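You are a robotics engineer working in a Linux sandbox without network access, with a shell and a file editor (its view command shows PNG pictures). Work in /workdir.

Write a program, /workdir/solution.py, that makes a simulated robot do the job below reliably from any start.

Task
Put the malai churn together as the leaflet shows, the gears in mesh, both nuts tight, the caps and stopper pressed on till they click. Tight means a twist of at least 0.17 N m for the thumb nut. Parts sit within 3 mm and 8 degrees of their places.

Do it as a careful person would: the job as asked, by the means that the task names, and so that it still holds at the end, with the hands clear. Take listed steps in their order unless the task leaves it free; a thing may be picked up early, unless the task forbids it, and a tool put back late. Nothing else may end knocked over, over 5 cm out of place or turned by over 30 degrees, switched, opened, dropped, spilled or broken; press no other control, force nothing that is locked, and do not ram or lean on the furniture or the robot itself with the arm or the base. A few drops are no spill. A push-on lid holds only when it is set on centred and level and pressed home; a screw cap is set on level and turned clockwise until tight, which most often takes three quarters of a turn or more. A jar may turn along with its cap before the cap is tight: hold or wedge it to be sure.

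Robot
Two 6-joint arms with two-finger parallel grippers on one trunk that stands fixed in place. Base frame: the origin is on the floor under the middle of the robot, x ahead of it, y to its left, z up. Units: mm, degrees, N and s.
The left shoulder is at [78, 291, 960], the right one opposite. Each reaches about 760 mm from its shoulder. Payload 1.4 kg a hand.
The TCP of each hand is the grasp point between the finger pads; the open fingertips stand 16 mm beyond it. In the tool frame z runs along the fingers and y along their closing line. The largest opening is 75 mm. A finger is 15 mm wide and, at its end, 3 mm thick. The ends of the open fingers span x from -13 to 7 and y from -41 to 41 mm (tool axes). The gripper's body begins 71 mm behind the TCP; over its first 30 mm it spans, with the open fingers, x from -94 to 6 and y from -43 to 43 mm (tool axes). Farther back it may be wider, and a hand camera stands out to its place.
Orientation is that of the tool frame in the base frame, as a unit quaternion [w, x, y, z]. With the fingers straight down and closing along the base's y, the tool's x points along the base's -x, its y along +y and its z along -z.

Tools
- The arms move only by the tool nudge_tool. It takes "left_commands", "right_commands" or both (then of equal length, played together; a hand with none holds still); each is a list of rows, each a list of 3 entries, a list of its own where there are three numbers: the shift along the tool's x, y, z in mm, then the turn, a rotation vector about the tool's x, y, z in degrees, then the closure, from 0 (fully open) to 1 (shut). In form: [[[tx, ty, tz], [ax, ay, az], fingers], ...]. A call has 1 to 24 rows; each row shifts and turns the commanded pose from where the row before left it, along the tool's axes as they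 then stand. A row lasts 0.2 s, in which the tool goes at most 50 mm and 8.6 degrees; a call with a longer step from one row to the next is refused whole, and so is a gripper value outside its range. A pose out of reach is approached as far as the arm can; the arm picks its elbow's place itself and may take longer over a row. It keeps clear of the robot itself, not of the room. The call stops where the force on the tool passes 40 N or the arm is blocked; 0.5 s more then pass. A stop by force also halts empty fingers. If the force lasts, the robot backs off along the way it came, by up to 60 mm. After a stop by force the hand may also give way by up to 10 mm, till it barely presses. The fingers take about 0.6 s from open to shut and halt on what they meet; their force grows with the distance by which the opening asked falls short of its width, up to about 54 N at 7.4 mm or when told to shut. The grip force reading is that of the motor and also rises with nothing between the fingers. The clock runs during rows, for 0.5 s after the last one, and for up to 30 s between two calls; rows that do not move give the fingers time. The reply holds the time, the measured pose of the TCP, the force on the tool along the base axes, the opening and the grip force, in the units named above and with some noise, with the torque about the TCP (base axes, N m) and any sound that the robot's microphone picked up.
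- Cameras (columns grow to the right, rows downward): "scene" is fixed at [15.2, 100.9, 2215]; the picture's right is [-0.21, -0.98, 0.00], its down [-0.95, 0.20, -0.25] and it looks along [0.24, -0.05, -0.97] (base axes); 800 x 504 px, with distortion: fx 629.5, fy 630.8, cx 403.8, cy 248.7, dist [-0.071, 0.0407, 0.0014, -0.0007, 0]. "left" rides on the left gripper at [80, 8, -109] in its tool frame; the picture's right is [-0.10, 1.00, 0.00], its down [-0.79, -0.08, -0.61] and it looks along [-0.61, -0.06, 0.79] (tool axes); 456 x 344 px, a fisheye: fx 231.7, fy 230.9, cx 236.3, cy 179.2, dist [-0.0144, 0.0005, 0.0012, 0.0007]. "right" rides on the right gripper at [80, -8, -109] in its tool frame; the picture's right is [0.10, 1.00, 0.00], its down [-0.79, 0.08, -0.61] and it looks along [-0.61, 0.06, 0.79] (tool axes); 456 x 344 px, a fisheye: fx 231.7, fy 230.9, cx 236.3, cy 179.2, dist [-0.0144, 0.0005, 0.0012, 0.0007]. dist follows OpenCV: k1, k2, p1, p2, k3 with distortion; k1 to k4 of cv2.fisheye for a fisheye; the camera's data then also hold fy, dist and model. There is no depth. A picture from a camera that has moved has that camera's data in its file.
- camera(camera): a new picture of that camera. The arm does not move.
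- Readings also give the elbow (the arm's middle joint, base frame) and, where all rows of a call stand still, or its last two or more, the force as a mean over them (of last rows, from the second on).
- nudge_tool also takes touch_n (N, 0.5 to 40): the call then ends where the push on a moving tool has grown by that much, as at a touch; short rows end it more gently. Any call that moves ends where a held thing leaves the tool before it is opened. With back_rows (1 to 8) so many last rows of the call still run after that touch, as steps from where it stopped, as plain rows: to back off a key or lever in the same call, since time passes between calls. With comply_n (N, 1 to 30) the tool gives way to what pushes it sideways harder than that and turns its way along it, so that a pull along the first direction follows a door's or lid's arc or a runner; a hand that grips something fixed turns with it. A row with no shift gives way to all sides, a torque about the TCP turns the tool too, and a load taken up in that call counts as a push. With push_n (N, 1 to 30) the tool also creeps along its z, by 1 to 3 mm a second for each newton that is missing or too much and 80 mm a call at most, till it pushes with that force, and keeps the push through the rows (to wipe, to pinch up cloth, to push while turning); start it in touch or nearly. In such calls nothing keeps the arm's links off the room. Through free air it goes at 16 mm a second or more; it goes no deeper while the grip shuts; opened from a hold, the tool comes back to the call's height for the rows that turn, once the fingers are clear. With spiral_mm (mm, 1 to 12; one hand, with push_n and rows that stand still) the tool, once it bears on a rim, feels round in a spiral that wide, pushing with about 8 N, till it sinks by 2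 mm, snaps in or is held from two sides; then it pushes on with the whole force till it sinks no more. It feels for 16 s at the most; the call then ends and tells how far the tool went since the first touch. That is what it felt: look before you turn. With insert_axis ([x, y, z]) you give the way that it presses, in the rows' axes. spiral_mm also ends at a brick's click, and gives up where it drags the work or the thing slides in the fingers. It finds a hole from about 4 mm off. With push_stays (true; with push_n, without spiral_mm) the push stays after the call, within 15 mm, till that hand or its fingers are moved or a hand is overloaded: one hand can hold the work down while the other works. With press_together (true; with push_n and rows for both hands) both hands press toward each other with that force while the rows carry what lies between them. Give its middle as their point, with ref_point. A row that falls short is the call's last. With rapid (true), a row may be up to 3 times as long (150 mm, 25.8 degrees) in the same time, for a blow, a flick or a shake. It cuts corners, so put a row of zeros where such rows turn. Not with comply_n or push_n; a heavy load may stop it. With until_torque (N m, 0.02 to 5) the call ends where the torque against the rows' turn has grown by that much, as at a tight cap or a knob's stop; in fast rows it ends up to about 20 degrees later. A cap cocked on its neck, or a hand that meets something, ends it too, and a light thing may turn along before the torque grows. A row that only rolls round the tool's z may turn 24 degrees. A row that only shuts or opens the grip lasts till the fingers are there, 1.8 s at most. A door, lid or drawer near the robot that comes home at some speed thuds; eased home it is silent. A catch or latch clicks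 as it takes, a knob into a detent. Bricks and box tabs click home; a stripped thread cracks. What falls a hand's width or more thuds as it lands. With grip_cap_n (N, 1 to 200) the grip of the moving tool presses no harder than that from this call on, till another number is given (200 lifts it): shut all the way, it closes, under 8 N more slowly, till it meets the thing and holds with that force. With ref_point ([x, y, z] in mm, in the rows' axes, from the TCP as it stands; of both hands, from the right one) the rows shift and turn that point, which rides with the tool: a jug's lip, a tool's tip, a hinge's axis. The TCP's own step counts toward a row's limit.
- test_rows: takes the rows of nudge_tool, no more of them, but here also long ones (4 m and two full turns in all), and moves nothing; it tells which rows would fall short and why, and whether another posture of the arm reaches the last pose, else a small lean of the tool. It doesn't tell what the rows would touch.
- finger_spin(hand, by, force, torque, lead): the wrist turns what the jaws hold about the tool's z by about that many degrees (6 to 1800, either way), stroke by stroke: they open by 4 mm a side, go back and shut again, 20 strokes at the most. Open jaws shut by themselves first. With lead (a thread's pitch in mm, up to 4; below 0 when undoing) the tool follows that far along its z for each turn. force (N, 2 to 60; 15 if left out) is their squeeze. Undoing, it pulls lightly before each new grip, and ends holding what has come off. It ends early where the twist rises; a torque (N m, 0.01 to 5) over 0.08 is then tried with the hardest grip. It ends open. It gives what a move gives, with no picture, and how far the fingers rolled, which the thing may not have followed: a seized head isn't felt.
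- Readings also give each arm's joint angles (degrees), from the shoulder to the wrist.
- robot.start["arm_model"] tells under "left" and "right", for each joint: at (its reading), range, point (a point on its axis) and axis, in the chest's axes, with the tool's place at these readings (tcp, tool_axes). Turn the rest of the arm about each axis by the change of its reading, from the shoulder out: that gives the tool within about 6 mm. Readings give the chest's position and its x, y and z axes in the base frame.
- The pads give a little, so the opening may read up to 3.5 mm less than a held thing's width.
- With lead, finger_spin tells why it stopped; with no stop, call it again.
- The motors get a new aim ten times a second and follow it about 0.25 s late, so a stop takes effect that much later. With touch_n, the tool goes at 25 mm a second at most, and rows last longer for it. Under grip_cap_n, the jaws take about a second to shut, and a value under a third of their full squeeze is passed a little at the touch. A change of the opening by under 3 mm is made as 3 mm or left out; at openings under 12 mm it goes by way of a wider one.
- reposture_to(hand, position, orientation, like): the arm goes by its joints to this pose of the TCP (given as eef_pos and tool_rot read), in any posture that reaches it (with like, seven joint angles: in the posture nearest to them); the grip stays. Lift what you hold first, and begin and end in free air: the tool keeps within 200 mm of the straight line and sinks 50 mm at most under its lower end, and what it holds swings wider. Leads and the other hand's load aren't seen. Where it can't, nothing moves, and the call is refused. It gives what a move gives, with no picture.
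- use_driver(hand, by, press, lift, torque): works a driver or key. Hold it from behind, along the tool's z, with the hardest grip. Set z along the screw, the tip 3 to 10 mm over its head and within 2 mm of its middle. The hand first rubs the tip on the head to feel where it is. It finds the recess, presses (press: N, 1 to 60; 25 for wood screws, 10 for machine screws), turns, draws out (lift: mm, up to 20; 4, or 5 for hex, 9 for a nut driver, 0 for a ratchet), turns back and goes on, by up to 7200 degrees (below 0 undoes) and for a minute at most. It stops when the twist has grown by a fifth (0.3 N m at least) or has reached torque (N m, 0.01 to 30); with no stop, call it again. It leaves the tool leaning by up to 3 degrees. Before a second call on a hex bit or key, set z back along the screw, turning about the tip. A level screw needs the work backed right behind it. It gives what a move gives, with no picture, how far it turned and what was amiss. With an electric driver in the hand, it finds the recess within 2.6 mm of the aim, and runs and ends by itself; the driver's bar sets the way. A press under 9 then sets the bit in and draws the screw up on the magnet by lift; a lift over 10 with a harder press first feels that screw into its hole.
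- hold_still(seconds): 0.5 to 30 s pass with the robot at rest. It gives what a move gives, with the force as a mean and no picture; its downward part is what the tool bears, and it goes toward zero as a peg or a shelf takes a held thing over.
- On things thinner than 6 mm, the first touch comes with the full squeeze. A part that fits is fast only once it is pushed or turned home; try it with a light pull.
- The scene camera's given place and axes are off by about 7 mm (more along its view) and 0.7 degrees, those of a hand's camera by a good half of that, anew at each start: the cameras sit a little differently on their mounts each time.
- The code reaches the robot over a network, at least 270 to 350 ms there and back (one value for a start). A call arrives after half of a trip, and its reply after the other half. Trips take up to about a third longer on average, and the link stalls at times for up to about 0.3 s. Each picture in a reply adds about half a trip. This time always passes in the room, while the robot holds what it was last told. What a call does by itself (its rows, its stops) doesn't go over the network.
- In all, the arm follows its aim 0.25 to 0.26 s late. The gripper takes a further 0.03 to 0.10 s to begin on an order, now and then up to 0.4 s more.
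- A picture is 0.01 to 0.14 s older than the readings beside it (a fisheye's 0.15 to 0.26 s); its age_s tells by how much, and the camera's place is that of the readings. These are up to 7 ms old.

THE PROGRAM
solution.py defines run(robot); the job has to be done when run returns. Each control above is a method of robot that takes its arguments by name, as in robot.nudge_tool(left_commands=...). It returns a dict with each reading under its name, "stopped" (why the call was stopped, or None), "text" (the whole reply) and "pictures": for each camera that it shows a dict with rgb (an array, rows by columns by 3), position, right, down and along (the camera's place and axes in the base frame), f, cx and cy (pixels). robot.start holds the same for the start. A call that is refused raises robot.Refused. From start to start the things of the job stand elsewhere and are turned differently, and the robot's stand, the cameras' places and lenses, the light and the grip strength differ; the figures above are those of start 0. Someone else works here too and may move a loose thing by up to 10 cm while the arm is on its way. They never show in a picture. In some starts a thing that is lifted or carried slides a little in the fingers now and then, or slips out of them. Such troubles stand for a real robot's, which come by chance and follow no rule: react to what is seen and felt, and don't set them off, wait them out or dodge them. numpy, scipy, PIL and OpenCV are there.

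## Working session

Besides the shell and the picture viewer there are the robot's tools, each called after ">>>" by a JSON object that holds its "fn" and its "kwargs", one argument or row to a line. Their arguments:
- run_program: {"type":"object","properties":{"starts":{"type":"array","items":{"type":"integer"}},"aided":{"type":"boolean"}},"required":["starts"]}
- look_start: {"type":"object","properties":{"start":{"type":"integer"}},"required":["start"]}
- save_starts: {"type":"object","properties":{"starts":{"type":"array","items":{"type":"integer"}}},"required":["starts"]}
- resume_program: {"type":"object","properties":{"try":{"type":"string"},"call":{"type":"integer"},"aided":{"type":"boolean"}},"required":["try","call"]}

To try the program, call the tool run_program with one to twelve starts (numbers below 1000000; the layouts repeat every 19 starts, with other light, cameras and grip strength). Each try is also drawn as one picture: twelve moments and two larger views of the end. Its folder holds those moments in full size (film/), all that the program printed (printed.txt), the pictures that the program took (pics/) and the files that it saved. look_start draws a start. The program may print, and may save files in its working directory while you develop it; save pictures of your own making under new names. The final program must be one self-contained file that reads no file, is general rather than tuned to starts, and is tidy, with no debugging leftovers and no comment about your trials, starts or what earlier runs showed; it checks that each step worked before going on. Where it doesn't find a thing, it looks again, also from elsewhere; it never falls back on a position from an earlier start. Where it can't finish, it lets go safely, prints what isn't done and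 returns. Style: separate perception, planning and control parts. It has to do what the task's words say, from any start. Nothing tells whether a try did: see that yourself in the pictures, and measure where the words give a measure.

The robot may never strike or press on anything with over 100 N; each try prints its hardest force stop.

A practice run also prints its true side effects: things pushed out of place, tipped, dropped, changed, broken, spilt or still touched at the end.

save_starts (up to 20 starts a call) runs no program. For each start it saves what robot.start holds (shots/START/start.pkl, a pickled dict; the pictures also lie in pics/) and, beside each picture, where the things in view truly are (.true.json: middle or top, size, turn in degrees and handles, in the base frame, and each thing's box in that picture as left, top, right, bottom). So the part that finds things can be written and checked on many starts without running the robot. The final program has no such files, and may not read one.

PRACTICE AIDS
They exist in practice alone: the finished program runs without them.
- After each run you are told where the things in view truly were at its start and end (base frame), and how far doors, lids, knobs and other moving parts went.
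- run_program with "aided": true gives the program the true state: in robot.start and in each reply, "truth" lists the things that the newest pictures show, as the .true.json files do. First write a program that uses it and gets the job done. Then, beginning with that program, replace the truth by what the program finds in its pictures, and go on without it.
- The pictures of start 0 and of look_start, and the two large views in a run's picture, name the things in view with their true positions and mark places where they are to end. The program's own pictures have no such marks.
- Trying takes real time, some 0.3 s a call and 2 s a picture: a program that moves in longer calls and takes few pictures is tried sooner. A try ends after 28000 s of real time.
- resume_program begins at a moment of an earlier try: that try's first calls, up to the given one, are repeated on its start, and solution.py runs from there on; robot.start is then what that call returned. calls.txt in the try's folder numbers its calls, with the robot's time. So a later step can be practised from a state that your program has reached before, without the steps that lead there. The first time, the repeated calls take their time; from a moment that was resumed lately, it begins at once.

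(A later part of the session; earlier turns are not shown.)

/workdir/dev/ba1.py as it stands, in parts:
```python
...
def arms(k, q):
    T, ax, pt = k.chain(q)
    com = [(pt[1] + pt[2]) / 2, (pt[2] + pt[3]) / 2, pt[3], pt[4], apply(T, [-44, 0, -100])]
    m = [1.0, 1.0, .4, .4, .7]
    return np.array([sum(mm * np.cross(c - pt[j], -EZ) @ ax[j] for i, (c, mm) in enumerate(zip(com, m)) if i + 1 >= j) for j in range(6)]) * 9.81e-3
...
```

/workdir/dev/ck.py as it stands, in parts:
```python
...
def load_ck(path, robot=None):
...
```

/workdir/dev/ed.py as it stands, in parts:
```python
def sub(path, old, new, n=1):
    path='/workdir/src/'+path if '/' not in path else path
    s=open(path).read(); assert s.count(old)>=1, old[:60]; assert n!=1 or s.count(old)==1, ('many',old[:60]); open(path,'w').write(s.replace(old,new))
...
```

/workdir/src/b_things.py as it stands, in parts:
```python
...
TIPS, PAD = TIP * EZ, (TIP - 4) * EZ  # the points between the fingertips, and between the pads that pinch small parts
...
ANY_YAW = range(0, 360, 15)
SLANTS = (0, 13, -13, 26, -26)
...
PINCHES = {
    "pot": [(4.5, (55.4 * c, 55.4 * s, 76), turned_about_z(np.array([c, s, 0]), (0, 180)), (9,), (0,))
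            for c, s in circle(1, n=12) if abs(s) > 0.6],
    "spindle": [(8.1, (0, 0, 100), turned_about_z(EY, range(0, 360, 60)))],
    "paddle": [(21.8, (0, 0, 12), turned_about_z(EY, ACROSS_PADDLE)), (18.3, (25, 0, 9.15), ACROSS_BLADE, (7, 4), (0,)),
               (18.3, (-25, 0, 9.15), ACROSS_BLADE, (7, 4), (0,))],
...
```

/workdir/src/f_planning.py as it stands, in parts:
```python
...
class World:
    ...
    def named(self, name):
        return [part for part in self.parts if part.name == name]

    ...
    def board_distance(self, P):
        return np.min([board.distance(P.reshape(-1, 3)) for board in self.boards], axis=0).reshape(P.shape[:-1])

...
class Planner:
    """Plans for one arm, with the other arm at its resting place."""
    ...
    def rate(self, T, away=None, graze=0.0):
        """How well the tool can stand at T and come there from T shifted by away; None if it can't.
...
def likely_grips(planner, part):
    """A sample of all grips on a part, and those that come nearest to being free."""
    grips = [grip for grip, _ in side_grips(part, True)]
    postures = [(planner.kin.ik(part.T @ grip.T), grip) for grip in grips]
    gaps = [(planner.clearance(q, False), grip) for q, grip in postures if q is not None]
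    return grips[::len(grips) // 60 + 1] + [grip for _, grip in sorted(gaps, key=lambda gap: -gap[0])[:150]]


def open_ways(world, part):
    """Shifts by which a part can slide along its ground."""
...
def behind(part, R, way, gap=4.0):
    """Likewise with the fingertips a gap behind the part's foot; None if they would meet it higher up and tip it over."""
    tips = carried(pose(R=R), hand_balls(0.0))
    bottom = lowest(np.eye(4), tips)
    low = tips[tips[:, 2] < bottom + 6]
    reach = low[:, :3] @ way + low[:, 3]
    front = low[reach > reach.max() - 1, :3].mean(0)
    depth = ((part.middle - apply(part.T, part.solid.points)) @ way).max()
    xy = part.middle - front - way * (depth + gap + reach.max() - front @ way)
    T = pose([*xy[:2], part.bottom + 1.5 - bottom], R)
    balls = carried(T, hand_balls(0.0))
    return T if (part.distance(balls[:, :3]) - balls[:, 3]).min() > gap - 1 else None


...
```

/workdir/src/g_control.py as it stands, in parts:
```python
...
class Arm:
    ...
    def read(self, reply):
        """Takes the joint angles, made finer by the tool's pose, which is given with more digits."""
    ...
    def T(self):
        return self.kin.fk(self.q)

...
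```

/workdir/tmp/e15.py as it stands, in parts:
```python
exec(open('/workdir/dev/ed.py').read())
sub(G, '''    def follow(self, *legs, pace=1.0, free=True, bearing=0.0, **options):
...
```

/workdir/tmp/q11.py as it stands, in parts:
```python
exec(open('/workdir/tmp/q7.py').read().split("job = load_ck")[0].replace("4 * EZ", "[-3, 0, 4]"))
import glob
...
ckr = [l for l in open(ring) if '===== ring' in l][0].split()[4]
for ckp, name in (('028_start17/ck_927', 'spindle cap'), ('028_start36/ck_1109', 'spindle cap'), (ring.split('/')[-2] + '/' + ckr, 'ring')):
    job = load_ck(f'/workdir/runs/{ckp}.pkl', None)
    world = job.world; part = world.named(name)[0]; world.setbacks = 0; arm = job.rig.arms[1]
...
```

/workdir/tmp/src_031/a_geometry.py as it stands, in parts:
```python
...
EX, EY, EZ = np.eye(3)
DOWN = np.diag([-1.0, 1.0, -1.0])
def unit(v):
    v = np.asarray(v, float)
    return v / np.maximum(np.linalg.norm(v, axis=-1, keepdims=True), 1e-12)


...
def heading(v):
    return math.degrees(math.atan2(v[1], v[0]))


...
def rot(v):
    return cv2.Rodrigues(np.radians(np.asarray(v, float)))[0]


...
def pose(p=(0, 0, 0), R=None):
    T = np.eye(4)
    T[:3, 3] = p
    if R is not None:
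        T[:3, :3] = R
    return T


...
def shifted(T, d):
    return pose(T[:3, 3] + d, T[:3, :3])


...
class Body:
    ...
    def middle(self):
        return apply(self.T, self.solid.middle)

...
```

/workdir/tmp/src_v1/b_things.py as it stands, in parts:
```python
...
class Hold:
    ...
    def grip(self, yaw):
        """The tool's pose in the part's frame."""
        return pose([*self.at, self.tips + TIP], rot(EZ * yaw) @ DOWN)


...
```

```bash
cd /workdir; cat src/c_robot.py; cat tmp/q7.py
```

```text
# ======================================================================================================
# Models: the robot
# ======================================================================================================

HANDS = ("left", "right")
REAL_JOINTS = [0, 1, 3, 4, 5, 6]
SQUARE = np.array([0.0, 0.0, 90.0, 90.0, 90.0, 0.0])  # the posture in which all axes lie along the base's
OPEN = 75.0

# A finger, level by level from its tip: z, far x, near x, inner y and outer y (y from the pad).
FINGER = np.array([
    [16, -5.5, 5.6, 0.0, 2.9], [12, -9.4, 6.0, 0.0, 3.5], [6, -14.3, 5.9, 0.0, 4.6], [-2, -21.5, 5.8, 0.2, 6.1],
    [-12, -30.6, 6.0, 0.8, 7.7], [-22, -39.0, 6.0, 1.3, 11.8], [-32, -48.4, 6.0, 2.0, 16.0],
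    [-42, -58.4, 6.0, 2.8, 20.3], [-50, -74.0, 6.0, 3.0, 23.2], [-56, -92.0, 6.0, 3.0, 24.5],
    [-80, -92.0, 6.0, 3.0, 28.0]])


def finger_balls():
    balls, z = [], TIP - 1.3
    while z > -66:
        far, near, inner, outer = (np.interp(-z, -FINGER[:, 0], FINGER[:, k]) for k in range(1, 5))
        r = (outer - inner) / 2
        count = math.ceil((near - far - 2 * r) / (1.3 * r)) + 1
        balls += [[x, inner + r, z, 1.15 * r] for x in np.linspace(far + r, near - r, count)]
        z -= 1.3 * r
    return np.array(balls)


FINGER_BALLS = finger_balls()
PALM_BALLS = np.array([[x, y, -88, 20] for x in (-80, -56, -32, -8) for y in (-30, -10, 10, 30)]
                      + [[-44, 0, z, 36] for z in (-110, -140, -170)]
                      + [[x, 0, -118, 18] for x in (0, 20, 40, 60)] + [[80, 0, -116, 21]], float)


def hand_balls(width):
    """Balls (x, y, z, radius) that cover the hand, in the tool frame."""
    finger = FINGER_BALLS + [0, width / 2, 0, 0]
    return np.vstack([finger, finger * [1, -1, 1, 1], PALM_BALLS])


OPEN_HAND = hand_balls(OPEN)[:-5]  # what the robot itself keeps clear of its body, however the fingers stand


def carried(T, balls):
    return np.c_[apply(T, balls[:, :3]), balls[:, 3]]


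class Kinematics:
    """One arm. Its errors: six joint offsets, four joints' give under gravity, its foot's pose, its hand's length."""

    USUAL_ERRORS = np.array([0, 0.1, 0.15, 0, 0, 0, 0.06, -0.12, 0.32, 0.1, -2.5, -0.5, -3.4, 0, -0.95, 0, -3.0])
    ERROR_SPREAD = np.array([0.7, 0.6, 0.5, 2.6, 2.4, 2.6, 0.02, 0.04, 0.08, 0.1, 14, 5, 4, 0.2, 0.3, 0.1, 1.0])
    ZEROED_AT = np.array([0.0, 30.0, 95.0, 54.0, 90.0, 0.0])  # in this posture the TCP is read almost truly
    MASSES = np.array([1.0, 1.0, 0.4, 0.4, 0.7])

    def __init__(self, model, chest):
        self.limits = np.array(model["range"])[REAL_JOINTS]
        self.zero = np.array(model["at"])[REAL_JOINTS]
        self.axes = unit(np.array(model["axis"])[REAL_JOINTS])
        self.points = np.array(model["point"])[REAL_JOINTS] + chest
        self.tool = pose(model["tcp"] + chest, Rotation.from_matrix(np.array(model["tool_axes"]).T).as_matrix())
        self.tool, axes, self.points = self.chain(SQUARE)
        self.axes, self.zero = np.round(axes), SQUARE
        self.foot = self.points[0]
        self.wrist = np.array([self.points[5, 0], self.foot[1], self.points[4, 2]])
        self.errors = self.USUAL_ERRORS.copy()
        slopes = self.slopes(self.ZEROED_AT, np.eye(4))[:3]
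        self.weight = np.diag(self.ERROR_SPREAD ** -2.0) + slopes.T @ slopes / 1.2 ** 2

    def chain(self, q):
        """The tool's pose as the robot reads it, and each joint's axis and a point on it."""
        R, p = np.eye(3), np.zeros(3)
        axes, points = np.empty((6, 3)), np.empty((6, 3))
        for j, angle in enumerate(q - self.zero):
            axes[j], points[j] = R @ self.axes[j], R @ self.points[j] + p
            R = R @ rot(self.axes[j] * angle)
            p = points[j] - R @ self.points[j]
        return pose(p, R) @ self.tool, axes, points

    def nominal(self, q):
        return self.chain(q)[0]

    def jacobian(self, q, point=(0, 0, 0)):
        """Shift of a point of the tool, and turn of the tool, for a degree of each joint."""
        T, axes, points = self.chain(q)
        return np.vstack([np.radians(np.cross(axes, apply(T, point) - points)).T, axes.T])

    def gravity(self, q):
        """The torque of the arm's own weight about each joint, in N m."""
        T, axes, p = self.chain(q)
        centres = np.array([(p[1] + p[2]) / 2, (p[2] + p[3]) / 2, p[3], p[4], apply(T, [-44, 0, -100])])
        beyond = np.triu(np.ones((6, 5)), -1) * self.MASSES
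        arm = beyond @ centres - beyond.sum(1)[:, None] * p
        return (arm[:, 0] * axes[:, 1] - arm[:, 1] * axes[:, 0]) * 9.81e-3

    def deviation(self, load, errors):
        return errors[:6] + np.concatenate([[0], errors[6:10], [0]]) * load

    def footing(self, errors):
        return nudged(pose(self.foot), errors[10:16]) @ pose(-self.foot)

    def fk(self, q, errors=None, load=None):
        """Where the tool truly is at these joint readings."""
        errors = self.errors if errors is None else errors
        load = self.gravity(q) if load is None else load
        return self.footing(errors) @ self.nominal(q + self.deviation(load, errors)) @ pose(EZ * errors[16])

    def slopes(self, q, frame):
        """How a frame on the tool moves for a unit of each of the errors."""
        load = self.gravity(q)
        at = self.fk(q, load=load) @ frame
        moved = [self.fk(q, self.errors + 0.05 * e, load) @ frame for e in np.eye(len(self.errors))]
        return np.array([difference(T, at) for T in moved]).T / 0.05

    def ik(self, T, margin=5.0):
        """The joint readings that truly bring the tool to T, or None."""
        M = inv(self.footing(self.errors)) @ T @ inv(self.tool @ pose(EZ * self.errors[16]))
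        w = apply(M, self.wrist) - self.foot
        azimuth = math.atan2(w[1], w[0])
        R = rot(-EZ * math.degrees(azimuth)) @ M[:3, :3]
        pitch, side, roll = math.atan2(R[0, 2], R[2, 2]), -math.asin(R[1, 2]), math.atan2(R[1, 0], R[1, 1])
        flat = lambda v: complex(v[0], -v[2])
        upper, fore = flat(self.points[2] - self.points[1]), flat(self.points[3] - self.points[2])
        span = (complex(math.hypot(w[0], w[1]), -w[2]) - flat(self.points[1] - self.foot)
                - flat(self.wrist - self.points[3]) * np.exp(1j * pitch))
        stretch = (abs(span) ** 2 - abs(upper) ** 2 - abs(fore) ** 2) / (2 * abs(upper) * abs(fore))
        if abs(stretch) > math.cos(math.radians(15 + 3 * margin)):
            return None
        elbow = math.acos(stretch) - np.angle(fore / upper)
        shoulder = np.angle(span / (upper + fore * np.exp(1j * elbow)))
        turns = np.degrees([azimuth, shoulder, elbow, pitch - shoulder - elbow, side, roll])
        q = SQUARE + self.axes.sum(1) * wrap(turns)
        q = q - self.deviation(self.gravity(q), self.errors)
        return q if np.all((q > self.limits[:, 0] + margin) & (q < self.limits[:, 1] - margin)) else None

    def link_balls(self, q):
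        """Balls (x, y, z, radius) that cover the arm from its foot to the elbow, and from there to the wrist."""
        _, axes, p = self.chain(q + self.errors[:6])
        wrist = p[4] + axes[4] * ((p[5] - p[4]) @ axes[4])
        upper = [[*p[0], 60]] + [[*(p[1] + (p[2] - p[1]) * t), 55] for t in (0, 0.2, 0.4, 0.6)]
        fore = [[*(p[2] + (p[3] - p[2]) * t), 55] for t in (0, 0.25, 0.5, 0.75, 1)]
        fore += [[*wrist, 42], [*(p[4] + 35 * axes[4]), 48], [*((p[3] + p[4]) / 2), 48]]
        return [carried(self.footing(self.errors), np.array(balls)) for balls in (upper, fore)]


exec(open('/workdir/dev/off.py').read())
import time
B = np.array([[-73.7, 39.5, -76.6, 27.7], [81.1, 0, -169, 25.2], [94.2, 53.6, -64.4, -18], [-17.5, 41.8, -75.3, 30]]); B = np.vstack([B, B * [1, -1, 1, 1]])
def own(arm, T):
    b = carried(T, B); return (SLAB.distance(b[:, :3]) - b[:, 3]).min()
Arm.admits = lambda s, before, q: own(s, shifted(s.kin.nominal(q + s.lead(q, np.clip(2 * (q - before), -1, 1))), 4 * EZ)) > 0
job = load_ck('/workdir/runs/028_start17/ck_934.pkl', None)
world = job.world; part = world.named('spindle cap')[0]; world.setbacks = 0
print(part.T[:3, 3], [b.T[:3, 3] for b in world.boards], world.board_distance(part.middle[None]), world.front)
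arm = job.rig.arms[1]
P = apply(part.T, part.solid.points); top = P[P[:, 2] > P[:, 2].max() - 1].mean(0)
shut = Planner(world, arm, 0.0, [part]); res = []
for roll, slant, yaw in itertools.product((0, 15, -15, 30, -30, 45, -45), SLANTS, ANY_YAW):
    R = rot(EZ * yaw) @ rot(EX * roll) @ rot(EY * slant) @ DOWN; T = pose(top - R @ TIPS, R)
    r = shut.rate(T, graze=1.0)
    if r is not None:
        q = arm.kin.ik(T); res.append((r, roll, slant, yaw, lean(T), own(arm, arm.kin.nominal(q)), world.body_clearance(carried(T, OPEN_HAND)), shut.clearance(q), *q))
for r in sorted(res, reverse=True)[:14]: print(np.round(r, 1))
print(len(res))
for dx in (7, 14, 20, 26, 32):
    p = part.at(shifted(part.T, EX * dx)); W = world.swapped(part, p)
    for skews in ((0,), (20, -20), (27, -27), (34, -34)):
        Pl = Planner(W, arm, 30, [p]); grips = list(side_grips(p, skews))
        print(dx, skews, len(grips), [sum(Pl.rate(p.T @ g.T, graze=gz) is not None for g, _ in grips) for gz in (0, 2.5)], end=' | ')
    print()
```

```bash
cd /workdir; cat > tmp/q12.py <<'EOF'
exec(open('/workdir/tmp/q7.py').read().split("job = load_ck")[0].replace("4 * EZ", "[-3, 0, 4]"))
for ckp in ('028_start17/ck_927', '028_start36/ck_1109'):
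    job = load_ck(f'/workdir/runs/{ckp}.pkl', None)
    world = job.world; part = world.named('spindle cap')[0]; world.setbacks = 0; arm = job.rig.arms[1]
    print(ckp, part.T[:3, 3], world.board_distance(part.middle[None]), world.front, [ (b.T[:3,3].round(), heading(b.T[:3,0])) for b in world.boards])
    shut, opened = Planner(world, arm, 0.0, [part]), Planner(world, arm, PINCHES[part.name][0][0] + 12, [part])
    grips = likely_grips(opened, part)
    allturns = [(roll, slant, yaw, rot(EZ * yaw) @ rot(EX * roll) @ rot(EY * slant) @ DOWN)
             for roll, slant, yaw in itertools.product((0, 15, -15, 30, -30, 38, -38, 45, -45, 55, -55), SLANTS + (40, -40), ANY_YAW)]
    ok = [t for t in allturns if shut.rate(pose(part.middle + 5 * EZ - t[3] @ TIPS, t[3]), graze=1.0) is not None]
    print('turns ok', [t[:3] for t in ok])
    for shift in open_ways(world, part):
        count = sum(opened.rate(shifted(part.T, shift) @ grip.T, graze=1.5) is not None for grip in grips)
        print(shift.round(), count, end=': ')
        if count:
            way = unit(shift)
            S = [(t, behind(part, t[3], way)) for t in allturns]
            S = [(t, T) for t, T in S if T is not None]
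            good = [(t, T) for t, T in S if shut.rate(T, graze=1.0) is not None]
            print(len(S), [t[:3] for t, T in good], end='')
        print()
EOF
time python3 tmp/q12.py
```

```text
028_start17/ck_927 [ 166.41 -161.1   739.99] [29.84] 150.0 [(array([319., 462., 740.]), 9.642507956469602), (array([ 339., -153.,  740.]), -4.637649010086901)]
turns ok [(30, 26, 30), (30, 26, 45), (-30, 26, 315), (-30, 26, 330), (38, 26, 30), (38, 26, 45), (38, 26, 60), (-38, 26, 300), (-38, 26, 315), (-38, 26, 330), (45, 0, 60), (45, 0, 75), (45, 13, 60), (45, 13, 75), (45, -13, 90), (45, 26, 30), (45, 26, 45), (45, 26, 60), (45, -26, 105), (45, -40, 105), (45, -40, 120), (45, -40, 135), (-45, 0, 270), (-45, 0, 285), (-45, 0, 300), (-45, 13, 285), (-45, 13, 300), (-45, -13, 270), (-45, 26, 285), (-45, 26, 300), (-45, 26, 315), (-45, 26, 330), (55, 0, 45), (55, 0, 60), (55, 0, 75), (55, 0, 90), (55, 13, 45), (55, 13, 60), (55, 13, 75), (55, -13, 60), (55, -13, 75), (55, -13, 90), (55, -13, 105), (55, -26, 75), (55, -26, 90), (55, -26, 105), (55, -26, 120), (55, -40, 90), (55, -40, 105), (55, -40, 120), (-55, 0, 270), (-55, 0, 285), (-55, 13, 270), (-55, 13, 285), (-55, 13, 300), (-55, -13, 255), (-55, -13, 270)]
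[8. 0. 0.] 0: 
[7. 4. 0.] 0: 
[4. 7. 0.] 0: 
[0. 8. 0.] 0: 
[-0. -8.  0.] 0: 
[ 4. -7.  0.] 0: 
[ 7. -4.  0.] 0: 
[16.  0.  0.] 2: Traceback (most recent call last):
  File "/workdir/tmp/q12.py", line 17, in <module>
    S = [(t, behind(part, t[3], way)) for t in allturns]
             ~~~~~~^^^^^^^^^^^^^^^^^
  File "/workdir/src/f_planning.py", line 360, in behind
    front = low[reach > reach.max() - 1, :3].mean(0)
                        ~~~~~~~~~^^
    return umr_maximum(a, axis, None, out, keepdims, initial, where)
ValueError: zero-size array to reduction operation maximum which has no identity

real	0m8.477s
user	0m8.526s
sys	0m0.108s
```

```bash
cd /workdir; cat src/g_control.py
```

```text
# ======================================================================================================
# Control
# ======================================================================================================

class Trouble(Exception):
    """A step did not go as planned; the job looks again and tries anew."""


class Halted(Trouble):
    """A move ended early."""


class Friction:
    """Learns by how many degrees each joint's aim must lead it to make it move, up or down, under a given load."""

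    USUAL = np.array([[0.43, 0, 0, 0], [0.34, 0.15, -0.03, 0], [0.86, 0.04, 0.02, -0.28], [1.1, 0.27, -0.08, 0],
                      [0.99, 0.38, -0.19, 0], [0.9, 0, 0, 0]])

    def __init__(self):
        self.terms = self.USUAL.copy()
        self.doubt = np.tile(np.diag(np.array([0.12, 0.015, 0.015, 0.1]) ** 2), (6, 1, 1))

    @staticmethod
    def features(way, load):
        return np.c_[way, way * np.abs(load), load, np.ones(6)]

    def lead(self, way, load):
        """The way is 1 or -1 for a joint that is to move, and 0 for one that is to rest without strain."""
        return (self.terms * self.features(way, load)).sum(1)

    def learn(self, way, load, lead):
        misses = np.clip(lead - self.lead(way, load), -0.5, 0.5)
        for j, f in enumerate(self.features(way, load)):
            if way[j]:
                self.doubt[j, 3, 3] += 0.02 ** 2
                gain = self.doubt[j] @ f / (f @ self.doubt[j] @ f + 0.17 ** 2)
                self.terms[j] += gain * misses[j]
                self.doubt[j] -= np.outer(gain, f @ self.doubt[j])


def row_count(A, B, shift=45.0, turn=8.0):
    x = difference(B, A)
    return max(np.linalg.norm(x[:3]) / shift, np.linalg.norm(x[3:]) / turn)


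class Arm:
    """One arm: its joints as read (q), its joints as last told (aim), and ways to move it in spite of friction."""

    STIFFNESS = np.radians([80.0, 80.0, 80.0, 4.7, 4.7, 4.4])  # N m a degree
    WINDUP = np.array([0.18, 0.07, 0.04, 0.13, 0.17, 0.08])  # how far a moving link trails its motor
    BREAKAWAY = np.array([1.6, 1.6, 1.2])  # about how hard a tap must be to stir each joint of the wrist
    MOST_ROWS = 150  # the aim is set anew after so many rows, whose small errors add up

    def __init__(self, rig, hand, start):
        self.rig, self.hand = rig, hand
        self.kin = Kinematics(start["arm_model"][hand], np.round(start["chest position"], -1))
        self.friction = Friction()
        self.read(start)
        self.aim, self.closure = self.reading.copy(), 0.0
        self.q, self.way = self.reading.copy(), np.zeros(6)
        self.held, self.burden = None, 0.0
        self.white = self.cast = None
        self.home = self.station(260, 335, 1000, 10, 0)
        self.breakaway, self.rows = self.BREAKAWAY.copy(), 0
        self.mount = inv(self.kin.nominal(self.reading)) @ camera_pose(start["pictures"][hand])

    # --- readings ---

    def read(self, reply):
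        """Takes the joint angles, made finer by the tool's pose, which is given with more digits."""
        q = np.array(reply[self.hand + "_joint angles"])[REAL_JOINTS]
        T = pose(reply[self.hand + "_eef_pos"], Rotation.from_quat(np.roll(reply[self.hand + "_tool_rot"], -1)).as_matrix())
        weights = 1 / np.array([0.06, 0.06, 0.06, 0.05, 0.05, 0.05])
        A = np.vstack([self.kin.jacobian(q) * weights[:, None], np.eye(6) / 0.035])
        misfit = np.concatenate([difference(T, self.kin.nominal(q)) * weights, np.zeros(6)])
        self.reading = q + np.linalg.lstsq(A, misfit, rcond=None)[0]
        self.width = reply[self.hand + "_width"]
        self.force = np.array(reply.get(self.hand + "_mean force", reply[self.hand + "_ft_force"]))
        self.twist = reply[self.hand + "_wrist_torque"][2]

    def settle_reading(self):
        """The motors run ahead of the links by their backlash and wind-up."""
        strain = self.aim - self.reading
        self.q = self.reading - np.array([0, 0.06, 0.04, 0.12, 0.16, 0.1]) * strain
        self.q[0] -= 0.18 * math.tanh(strain[0] / 0.12)

    @property
    def T(self):
        return self.kin.fk(self.q)

    def balls(self, q):
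        return np.vstack([carried(self.kin.fk(q), hand_balls(self.width)), *self.kin.link_balls(q)])

    def station(self, x, y, z, yaw, outward):
        """The posture for a pose of the tool on the arm's own side of the robot."""
        side = 1 if self.hand == "left" else -1
        return self.kin.ik(pose([x, side * y, z], rot(EZ * side * yaw) @ rot(-EY * outward) @ DOWN), 1.0)

    def strain_for(self, q, force, point=(0, 0, 0)):
        """How far the aim must lead the joints for a point of the tool to exert a force."""
        return np.degrees(self.kin.jacobian(q, point)[:3].T @ force) / 1000 / self.STIFFNESS

    def lead(self, q, way):
        lead = self.friction.lead(way, self.kin.gravity(q))
        return lead + self.strain_for(q, EZ * self.burden, self.held.T[:3, 3]) if self.burden else lead

    # --- moves ---

    def rows_through(self, poses):
        poses = [self.kin.nominal(self.aim), *poses]
        steps = [inv(A) @ B for A, B in zip(poses, poses[1:])]
        return [[step[:3, 3].tolist(), rotvec(step[:3, :3]).tolist(), self.closure] for step in steps]

    def admits(self, before, q):
        """Whether the robot, by its own rule for keeping clear of its body, lets the arm come in to near a posture."""
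        aims = [*np.linspace(self.aim, before, 7)[1:], q + self.lead(q, np.clip(2 * (q - before), -1, 1))]
        rows = self.rows_through(shifted(self.kin.nominal(aim), 4 * EZ - 3 * EX) for aim in aims)
        return "no clear posture" not in self.rig.robot.test_rows(**{self.hand + "_commands": rows})["text"]

    def send(self, aims, strict=False, **options):
        """Plays the aims, one a row. Unless strict, an aim may be out of reach: it often lies well beyond the arm."""
        ends, last = [], self.aim
        for aim in aims:
            count = max(1, math.ceil(row_count(self.kin.nominal(last), self.kin.nominal(aim), 48.0, 8.3)))
            ends += [last + (aim - last) * k / count for k in range(1, count + 1)]
            last = aim
        rows = self.rows_through(map(self.kin.nominal, ends))
        self.rows += len(rows)
        for k in range(0, len(rows), 24):
            self.aim = ends[k:k + 24][-1]
            try:
                reply = self.rig.call("nudge_tool", **{self.hand + "_commands": rows[k:k + 24]}, **options)
                stopped, short = reply["stopped"], "out of reach" in reply["text"]
                if short: log('   SHORT', reply["text"][max(0, reply["text"].index("out of reach") - 100):][:260])  #D
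            except self.rig.robot.Refused as refusal:
                stopped, short = str(refusal), True
            if stopped or short:
                self.regain()
                if stopped or strict:
                    raise Halted(f"the {self.hand} arm fell short: {stopped or 'out of reach'}")
                return

    def regain(self):
        """Sets the aim anew where the arm is; after a call that ended early, it is not known for either arm."""
        self.aim = self.reading + self.lead(self.q, np.zeros(6))
        self.rows, self.rig.other(self).rows = 0, math.inf
        before = self.reading  #D
        T = self.kin.nominal(self.aim)
        orientation = np.roll(Rotation.from_matrix(T[:3, :3]).as_quat(), 1)
        try:
            self.rig.call("reposture_to", hand=self.hand, position=T[:3, 3].tolist(), orientation=orientation.tolist(),
                          like=np.insert(self.aim, 2, 0).tolist())
            log(' regained', self.reading - before)  #D
        except self.rig.robot.Refused:
            log('REFUSED')  #D
            self.settle_reading()

    def refresh(self):
        if self.rows > self.MOST_ROWS:
            self.regain()

    def follow(self, *legs, pace=1.0, free=True, **options):
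        """Moves along each leg (a list of postures), easing in and out; pace is a share of the top speed."""
        aims, way, last = [], np.zeros(6), self.q
        for leg in legs:
            leg = np.array([last, *leg])
            poses = [self.kin.nominal(q) for q in leg]
            marks = np.cumsum([0] + [row_count(A, B, 40 * pace, 7.2 * pace) + 1e-6 for A, B in zip(poses, poses[1:])])
            count = math.ceil(marks[-1] + min(4.0, 1.5 + 2 * math.sqrt(marks[-1])))
            speeds = np.minimum(np.minimum(np.arange(1, count + 1) / 2, (np.arange(count, 0, -1) / 4) ** 1.5), 1)
            stops = np.cumsum(speeds) / speeds.sum() * marks[-1]
            if aims and len(aims) + count > 22:
                self.send(aims, True, **options)
                aims = []
            for q in np.array([np.interp(stops, marks, column) for column in leg.T]).T:
                way = np.clip(way + 10 * (q - last), -1, 1)
                aims.append(q + self.lead(q, way) + self.WINDUP * way)
                last = q
        self.way = way
        self.send(aims + aims[-1:], True, **options)
        if free and not self.held:
            moved = np.abs(leg[-1] - leg[len(leg) // 2 - 1]) > 1.5
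            self.friction.learn(way * (np.abs(way) == 1) * moved, self.kin.gravity(last), self.aim - self.reading)

    def resting_aim(self):
        """An aim under which no joint creeps: the wrist slack, the other joints half strained."""
        return self.reading + self.lead(self.q, self.way * [0.55, 0.15, 0.0, 0, 0, 0])

    def relax(self):
        self.send([self.resting_aim()])

    def trim(self, point, goal, within, turn=0.0, turn_within=math.inf):
        """Taps the wrist till a point of the tool is plumb over the goal and the tool has turned by turn degrees."""
        start, blocked = self.T, 0
        for _ in range(7):
            miss, left = (goal - apply(self.T, point))[:2], turn - difference(self.T, start)[5]
            if blocked == 2 or np.linalg.norm(miss) < within and abs(left) < turn_within:
                break
            left *= abs(left) > turn_within / 2
            J = self.kin.jacobian(self.q, point)[[0, 1, 5], 3:]
            steps = np.linalg.solve(J, [*miss, left])
            way = np.sign(steps) * (np.abs(steps) * np.maximum(np.linalg.norm(J[:2], axis=0), 0.5) > 0.5 * within)
            rest, before = self.resting_aim(), self.q
            tap = way * (self.breakaway + np.minimum(np.abs(steps), 1.5) / 0.45)
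            self.send([rest + [0, 0, 0, *tap], rest + [0, 0, 0, *(way * np.abs(steps) / 2)]])
            done = (self.q - before)[3:]
            log('   trim', miss, steps, done, (self.q - before)[:3], self.breakaway)  #D
            blocked += np.abs(steps).max() > 1.1 and np.abs(done).max() < 0.15
            lack = np.clip(way * (steps - done), -0.3, 0.25 * (np.abs(steps) < 0.8))
            self.breakaway = np.clip(self.breakaway + lack, self.BREAKAWAY - 0.5, self.BREAKAWAY + 0.8)

    def drift(self, point):
        """How a point of the tool goes for each millimetre of a dip."""
        way = self.kin.jacobian(self.q, point)[:3, 1]
        return way / -way[2]

    def dip(self, depth, point=(0, 0, 0)):
        """Lowers the tool by the shoulder alone, which keeps what has been trimmed. Returns how far it sank."""
        height = apply(self.T, point)[2]
        self.way[1] = 1.0
        rest, aim = self.resting_aim(), self.resting_aim()
        aim[1] = self.reading[1] + self.lead(self.q, self.way)[1] - depth / self.kin.jacobian(self.q, point)[2, 1]
        count = 2 + math.ceil(depth / 3)
        self.send([rest + (aim - rest) * (1 - (1 - k / count) ** 1.6) for k in range(1, count + 1)])
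        return height - apply(self.T, point)[2]

    def press(self, force):
        """Presses down with a force that grows slowly, and eases off again."""
        rest = self.reading + self.lead(self.q, np.zeros(6))
        pressing = self.reading + self.lead(self.q, np.array([0, 1, 1, 0, 0, 0])) + self.strain_for(self.q, -EZ * force)
        self.send([rest + (pressing - rest) * min(k / 8, 1) for k in range(1, 10)])
        log('   press', force, self.force, self.T[:3, 3], '%.1f' % lean(self.T), self.width)  #D
        self.way = np.zeros(6)
        aim, rest = self.aim, self.resting_aim()
        self.send([aim + (rest - aim) * k / 4 for k in range(1, 5)])

    def wiggle(self, point, radius, twist):
        """Stirs a point of the tool round by the wrist and twists the tool to and fro, while the arm bears down."""
        J, rest = self.kin.jacobian(self.q, point)[[0, 1, 5], 3:], self.aim
        aims = []
        for a in np.radians(np.arange(0, 630, 45)):
            steps = np.linalg.solve(J, [radius * math.cos(a), radius * math.sin(a), twist * math.sin(a * 4 / 7)])
            aims.append(rest + [0, 0, 0, *(steps + 1.1 * np.tanh(steps / 0.15))])
        self.send(aims + [rest])

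    def wring(self, point, twist):
        """Turns the tool clockwise about a point of it, harder and harder, till that twist is felt or it has turned far.

        Returns the twist felt, and how far it turned."""
        start, felt = self.T @ pose(point), [0.0]
        for strain in np.repeat([0.1, 0.15, 0.2, 0.25, 0.3, 0.35, 0.4], 2):
            turned = -difference(self.T, start)[5]
            q = self.kin.ik(nudged(start, np.array([0, 0, 0, 0, 0, -turned - 1])) @ pose(-point), 0.0)
            dragged = level_distance(apply(self.T, point), start[:3, 3]) > 7
            if q is None or turned > 30 or dragged or np.mean(felt[-2:]) >= twist:
                break
            way = np.clip(5 * (q - self.q), -1, 1) * [1, 0.5, 0.5, 0, 0, 0] + [0, 0, 0, 0, 0, 1]
            aim = np.append(q[:5], self.reading[5] + strain / self.STIFFNESS[5]) + self.lead(q, way)
            self.send([(aim + self.aim) / 2, aim, aim, aim])
            felt.append(self.twist)
            log('   wring %.2f turned %.1f felt %.2f' % (strain, turned, self.twist), self.width, apply(self.T, point) - start[:3, 3])  #D
        return np.convolve(felt, [0.5, 0.5]).max(), -difference(self.T, start)[5]

    def open_to(self, width):
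        self.closure = float(np.clip(1 - width / OPEN, 0, 1))
        self.send([self.aim])

    def shut(self, force=200):
        self.closure = 1.0
        self.send([self.aim], grip_cap_n=force)

    def grips(self, width):
        """Whether the fingers are shut on something that wide."""
        return self.closure == 1.0 and width - min(4.5, 0.5 * width) < self.width < width + 2.5

    def look(self):
        picture, other = self.rig.call("camera", camera=self.hand)["pictures"][self.hand], self.rig.other(self)
        return View(picture, self, other.balls(other.q))


class Rig:
    """The robot: both arms, kept up to date from each reply."""

    def __init__(self, robot):
        self.robot, self.clicks = robot, 0
        self.arms = [Arm(self, hand, robot.start) for hand in HANDS]

    def other(self, arm):
        return self.arms[1 - self.arms.index(arm)]

    def call(self, name, **arguments):
        reply = getattr(self.robot, name)(**arguments)
        self.clicks += any(sound in str(reply.get("heard")) for sound in ("snap", "click"))
        if name != "camera":
            if "heard" in reply["text"] or reply["stopped"]: log('   !!', reply["stopped"], reply.get("heard"))  #D
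            for arm in self.arms:
                arm.read(reply)
                arm.settle_reading()
        return reply


class Mover:
    """Moves the arms along free ways; only one of them is away from its resting place at a time."""

    def __init__(self, rig, world):
        self.rig, self.world = rig, world

    def travel(self, arm, q, **options):
        if q is None:
            raise Trouble(f"that is out of the {arm.hand} arm's reach")
        if q is not arm.home:
            self.park(self.rig.other(arm))
        planner = Planner(self.world, arm)
        legs = planner.route(arm.q, q, **options) or planner.detour(arm.q, q)
        if legs is None:
            raise Trouble(f"there is no free way for the {arm.hand} arm")
        arm.refresh()
        arm.follow(*legs)

    def travel_to(self, arm, T, **options):
        self.travel(arm, arm.kin.ik(T, 0.0), **options)

    def park(self, arm):
        if np.abs(arm.q - arm.home).max() > 4:
            self.travel(arm, arm.home)

    def glide(self, arm, T, pace=0.5, free=True, **options):
        leg = Planner(self.world, arm).straight(arm.T, T)
        if leg is None:
            raise Trouble(f"the {arm.hand} arm cannot go straight on")
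        arm.follow(leg, pace=pace, free=free, **options)

    def rise(self, arm, by):
        leg = Planner(self.world, arm).raised(arm.q, arm.T[2, 3] + by)
        if leg:
            arm.follow(leg, pace=0.5, free=False)

    def lower(self, arm, T):
        """Goes down to T in stages, so that the force stays low if the part sticks."""
        for _ in range(8):
            above = arm.T[2, 3] - T[2, 3]
            self.glide(arm, shifted(T, EZ * max(0.0, above - 24)), 0.3, False)
            sank = above - (arm.T[2, 3] - T[2, 3])
            log(' lower %.1f %.1f' % (above, sank), arm.force)  #D
            if above <= 24 or sank < 12:
                break
```

```bash
cd /workdir; cat > tmp/e16.py <<'EOF'
exec(open('/workdir/dev/ed.py').read())
sub(P, "low = tips[tips[:, 2] < bottom + 6]", "low = tips[tips[:, 2] - tips[:, 3] < bottom + 5]")
EOF
python3 tmp/e16.py; cat dev/ed.py; time python3 tmp/q12.py | cut -c1-600
```

```text
def sub(path, old, new, n=1):
    path='/workdir/src/'+path if '/' not in path else path
    s=open(path).read(); assert s.count(old)>=1, old[:60]; assert n!=1 or s.count(old)==1, ('many',old[:60]); open(path,'w').write(s.replace(old,new))
def between(path, first, until, new):
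    path='/workdir/src/'+path
    s=open(path).read(); assert s.count(first)==1,(s.count(first),first); a=s.index(first); b=s.index(until,a+1) if until else len(s); open(path,'w').write(s[:a]+new+s[b:])
A,B,C,D,S,P,G,J='a_geometry.py b_things.py c_robot.py d_perception.py e_survey.py f_planning.py g_control.py h_job.py'.split()
028_start17/ck_927 [ 166.41 -161.1   739.99] [29.84] 150.0 [(array([319., 462., 740.]), 9.642507956469602), (array([ 339., -153.,  740.]), -4.637649010086901)]
turns ok [(30, 26, 30), (30, 26, 45), (-30, 26, 315), (-30, 26, 330), (38, 26, 30), (38, 26, 45), (38, 26, 60), (-38, 26, 300), (-38, 26, 315), (-38, 26, 330), (45, 0, 60), (45, 0, 75), (45, 13, 60), (45, 13, 75), (45, -13, 90), (45, 26, 30), (45, 26, 45), (45, 26, 60), (45, -26, 105), (45, -40, 105), (45, -40, 120), (45, -40, 135), (-45, 0, 270), (-45, 0, 285), (-45, 0, 300), (-45, 13, 285), (-45, 13, 300), (-45, -13, 270), (-45, 26, 285), (-45, 26, 300), (-45, 26, 315), (-45, 26, 330), (55, 0, 45), (55, 0, 60), (55, 0, 75), (55, 0, 90), (55, 13, 45), (55, 13, 60), (55, 13, 75), (55, -13, 60)
[8. 0. 0.] 0: 
[7. 4. 0.] 0: 
[4. 7. 0.] 0: 
[0. 8. 0.] 0: 
[-0. -8.  0.] 0: 
[ 4. -7.  0.] 0: 
[ 7. -4.  0.] 0: 
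[16.  0.  0.] 2: 161 []
[14.  8.  0.] 4: 24 []
[ 8. 14.  0.] 0: 
[ 0. 16.  0.] 0: 
[ -0. -16.   0.] 0: 
[  8. -14.   0.] 0: 
[14. -8.  0.] 3: 29 []
[24. 14.  0.] 0: 
[14. 24.  0.] 4: 27 []
[ 0. 28.  0.] 0: 
[ -0. -28.   0.] 0: 
[ 14. -24.   0.] 2: 27 []
[25. 43.  0.] 1: 27 []
[ 0. 50.  0.] 0: 
[ -0. -50.   0.] 0: 
[ 0. 80.  0.] 0: 
[ -0. -80.   0.] 0: 
[  0. 110.   0.] 0: 
[  -0. -110.    0.] 0: 
028_start36/ck_1109 [ 166.53 -161.96  739.93] [29.87] 150.0 [(array([319., 461., 740.]), 9.634774941284999), (array([ 340., -153.,  740.]), -4.581179357295062)]
turns ok [(30, 26, 30), (30, 26, 45), (-30, 26, 315), (-30, 26, 330), (38, 26, 30), (38, 26, 45), (38, 26, 60), (-38, 26, 300), (-38, 26, 315), (-38, 26, 330), (45, 0, 60), (45, 0, 75), (45, 13, 60), (45, 13, 75), (45, -13, 90), (45, 26, 30), (45, 26, 45), (45, 26, 60), (45, -26, 105), (45, -40, 105), (45, -40, 120), (45, -40, 135), (-45, 0, 270), (-45, 0, 285), (-45, 0, 300), (-45, 13, 285), (-45, 13, 300), (-45, -13, 270), (-45, 26, 285), (-45, 26, 300), (-45, 26, 315), (-45, 26, 330), (55, 0, 45), (55, 0, 60), (55, 0, 75), (55, 0, 90), (55, 13, 45), (55, 13, 60), (55, 13, 75), (55, -13, 60)
[8. 0. 0.] 0: 
[7. 4. 0.] 0: 
[4. 7. 0.] 0: 
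[0. 8. 0.] 0: 
[-0. -8.  0.] 0: 
[ 4. -7.  0.] 0: 
[ 7. -4.  0.] 0: 
[16.  0.  0.] 3: 156 []
[14.  8.  0.] 4: 11 []
[ 8. 14.  0.] 0: 
[ 0. 16.  0.] 0: 
[ -0. -16.   0.] 0: 
[  8. -14.   0.] 0: 
[14. -8.  0.] 3: 24 []
[24. 14.  0.] 1: 11 []
[14. 24.  0.] 4: 24 []
[ 0. 28.  0.] 0: 
[ -0. -28.   0.] 0: 
[ 14. -24.   0.] 3: 68 []
[25. 43.  0.] 1: 24 []
[ 0. 50.  0.] 0: 
[ -0. -50.   0.] 0: 
[ 0. 80.  0.] 0: 
[ -0. -80.   0.] 0: 
[  0. 110.   0.] 0: 
[  -0. -110.    0.] 0: 
real	0m27.934s
user	0m27.986s
sys	0m0.180s
```

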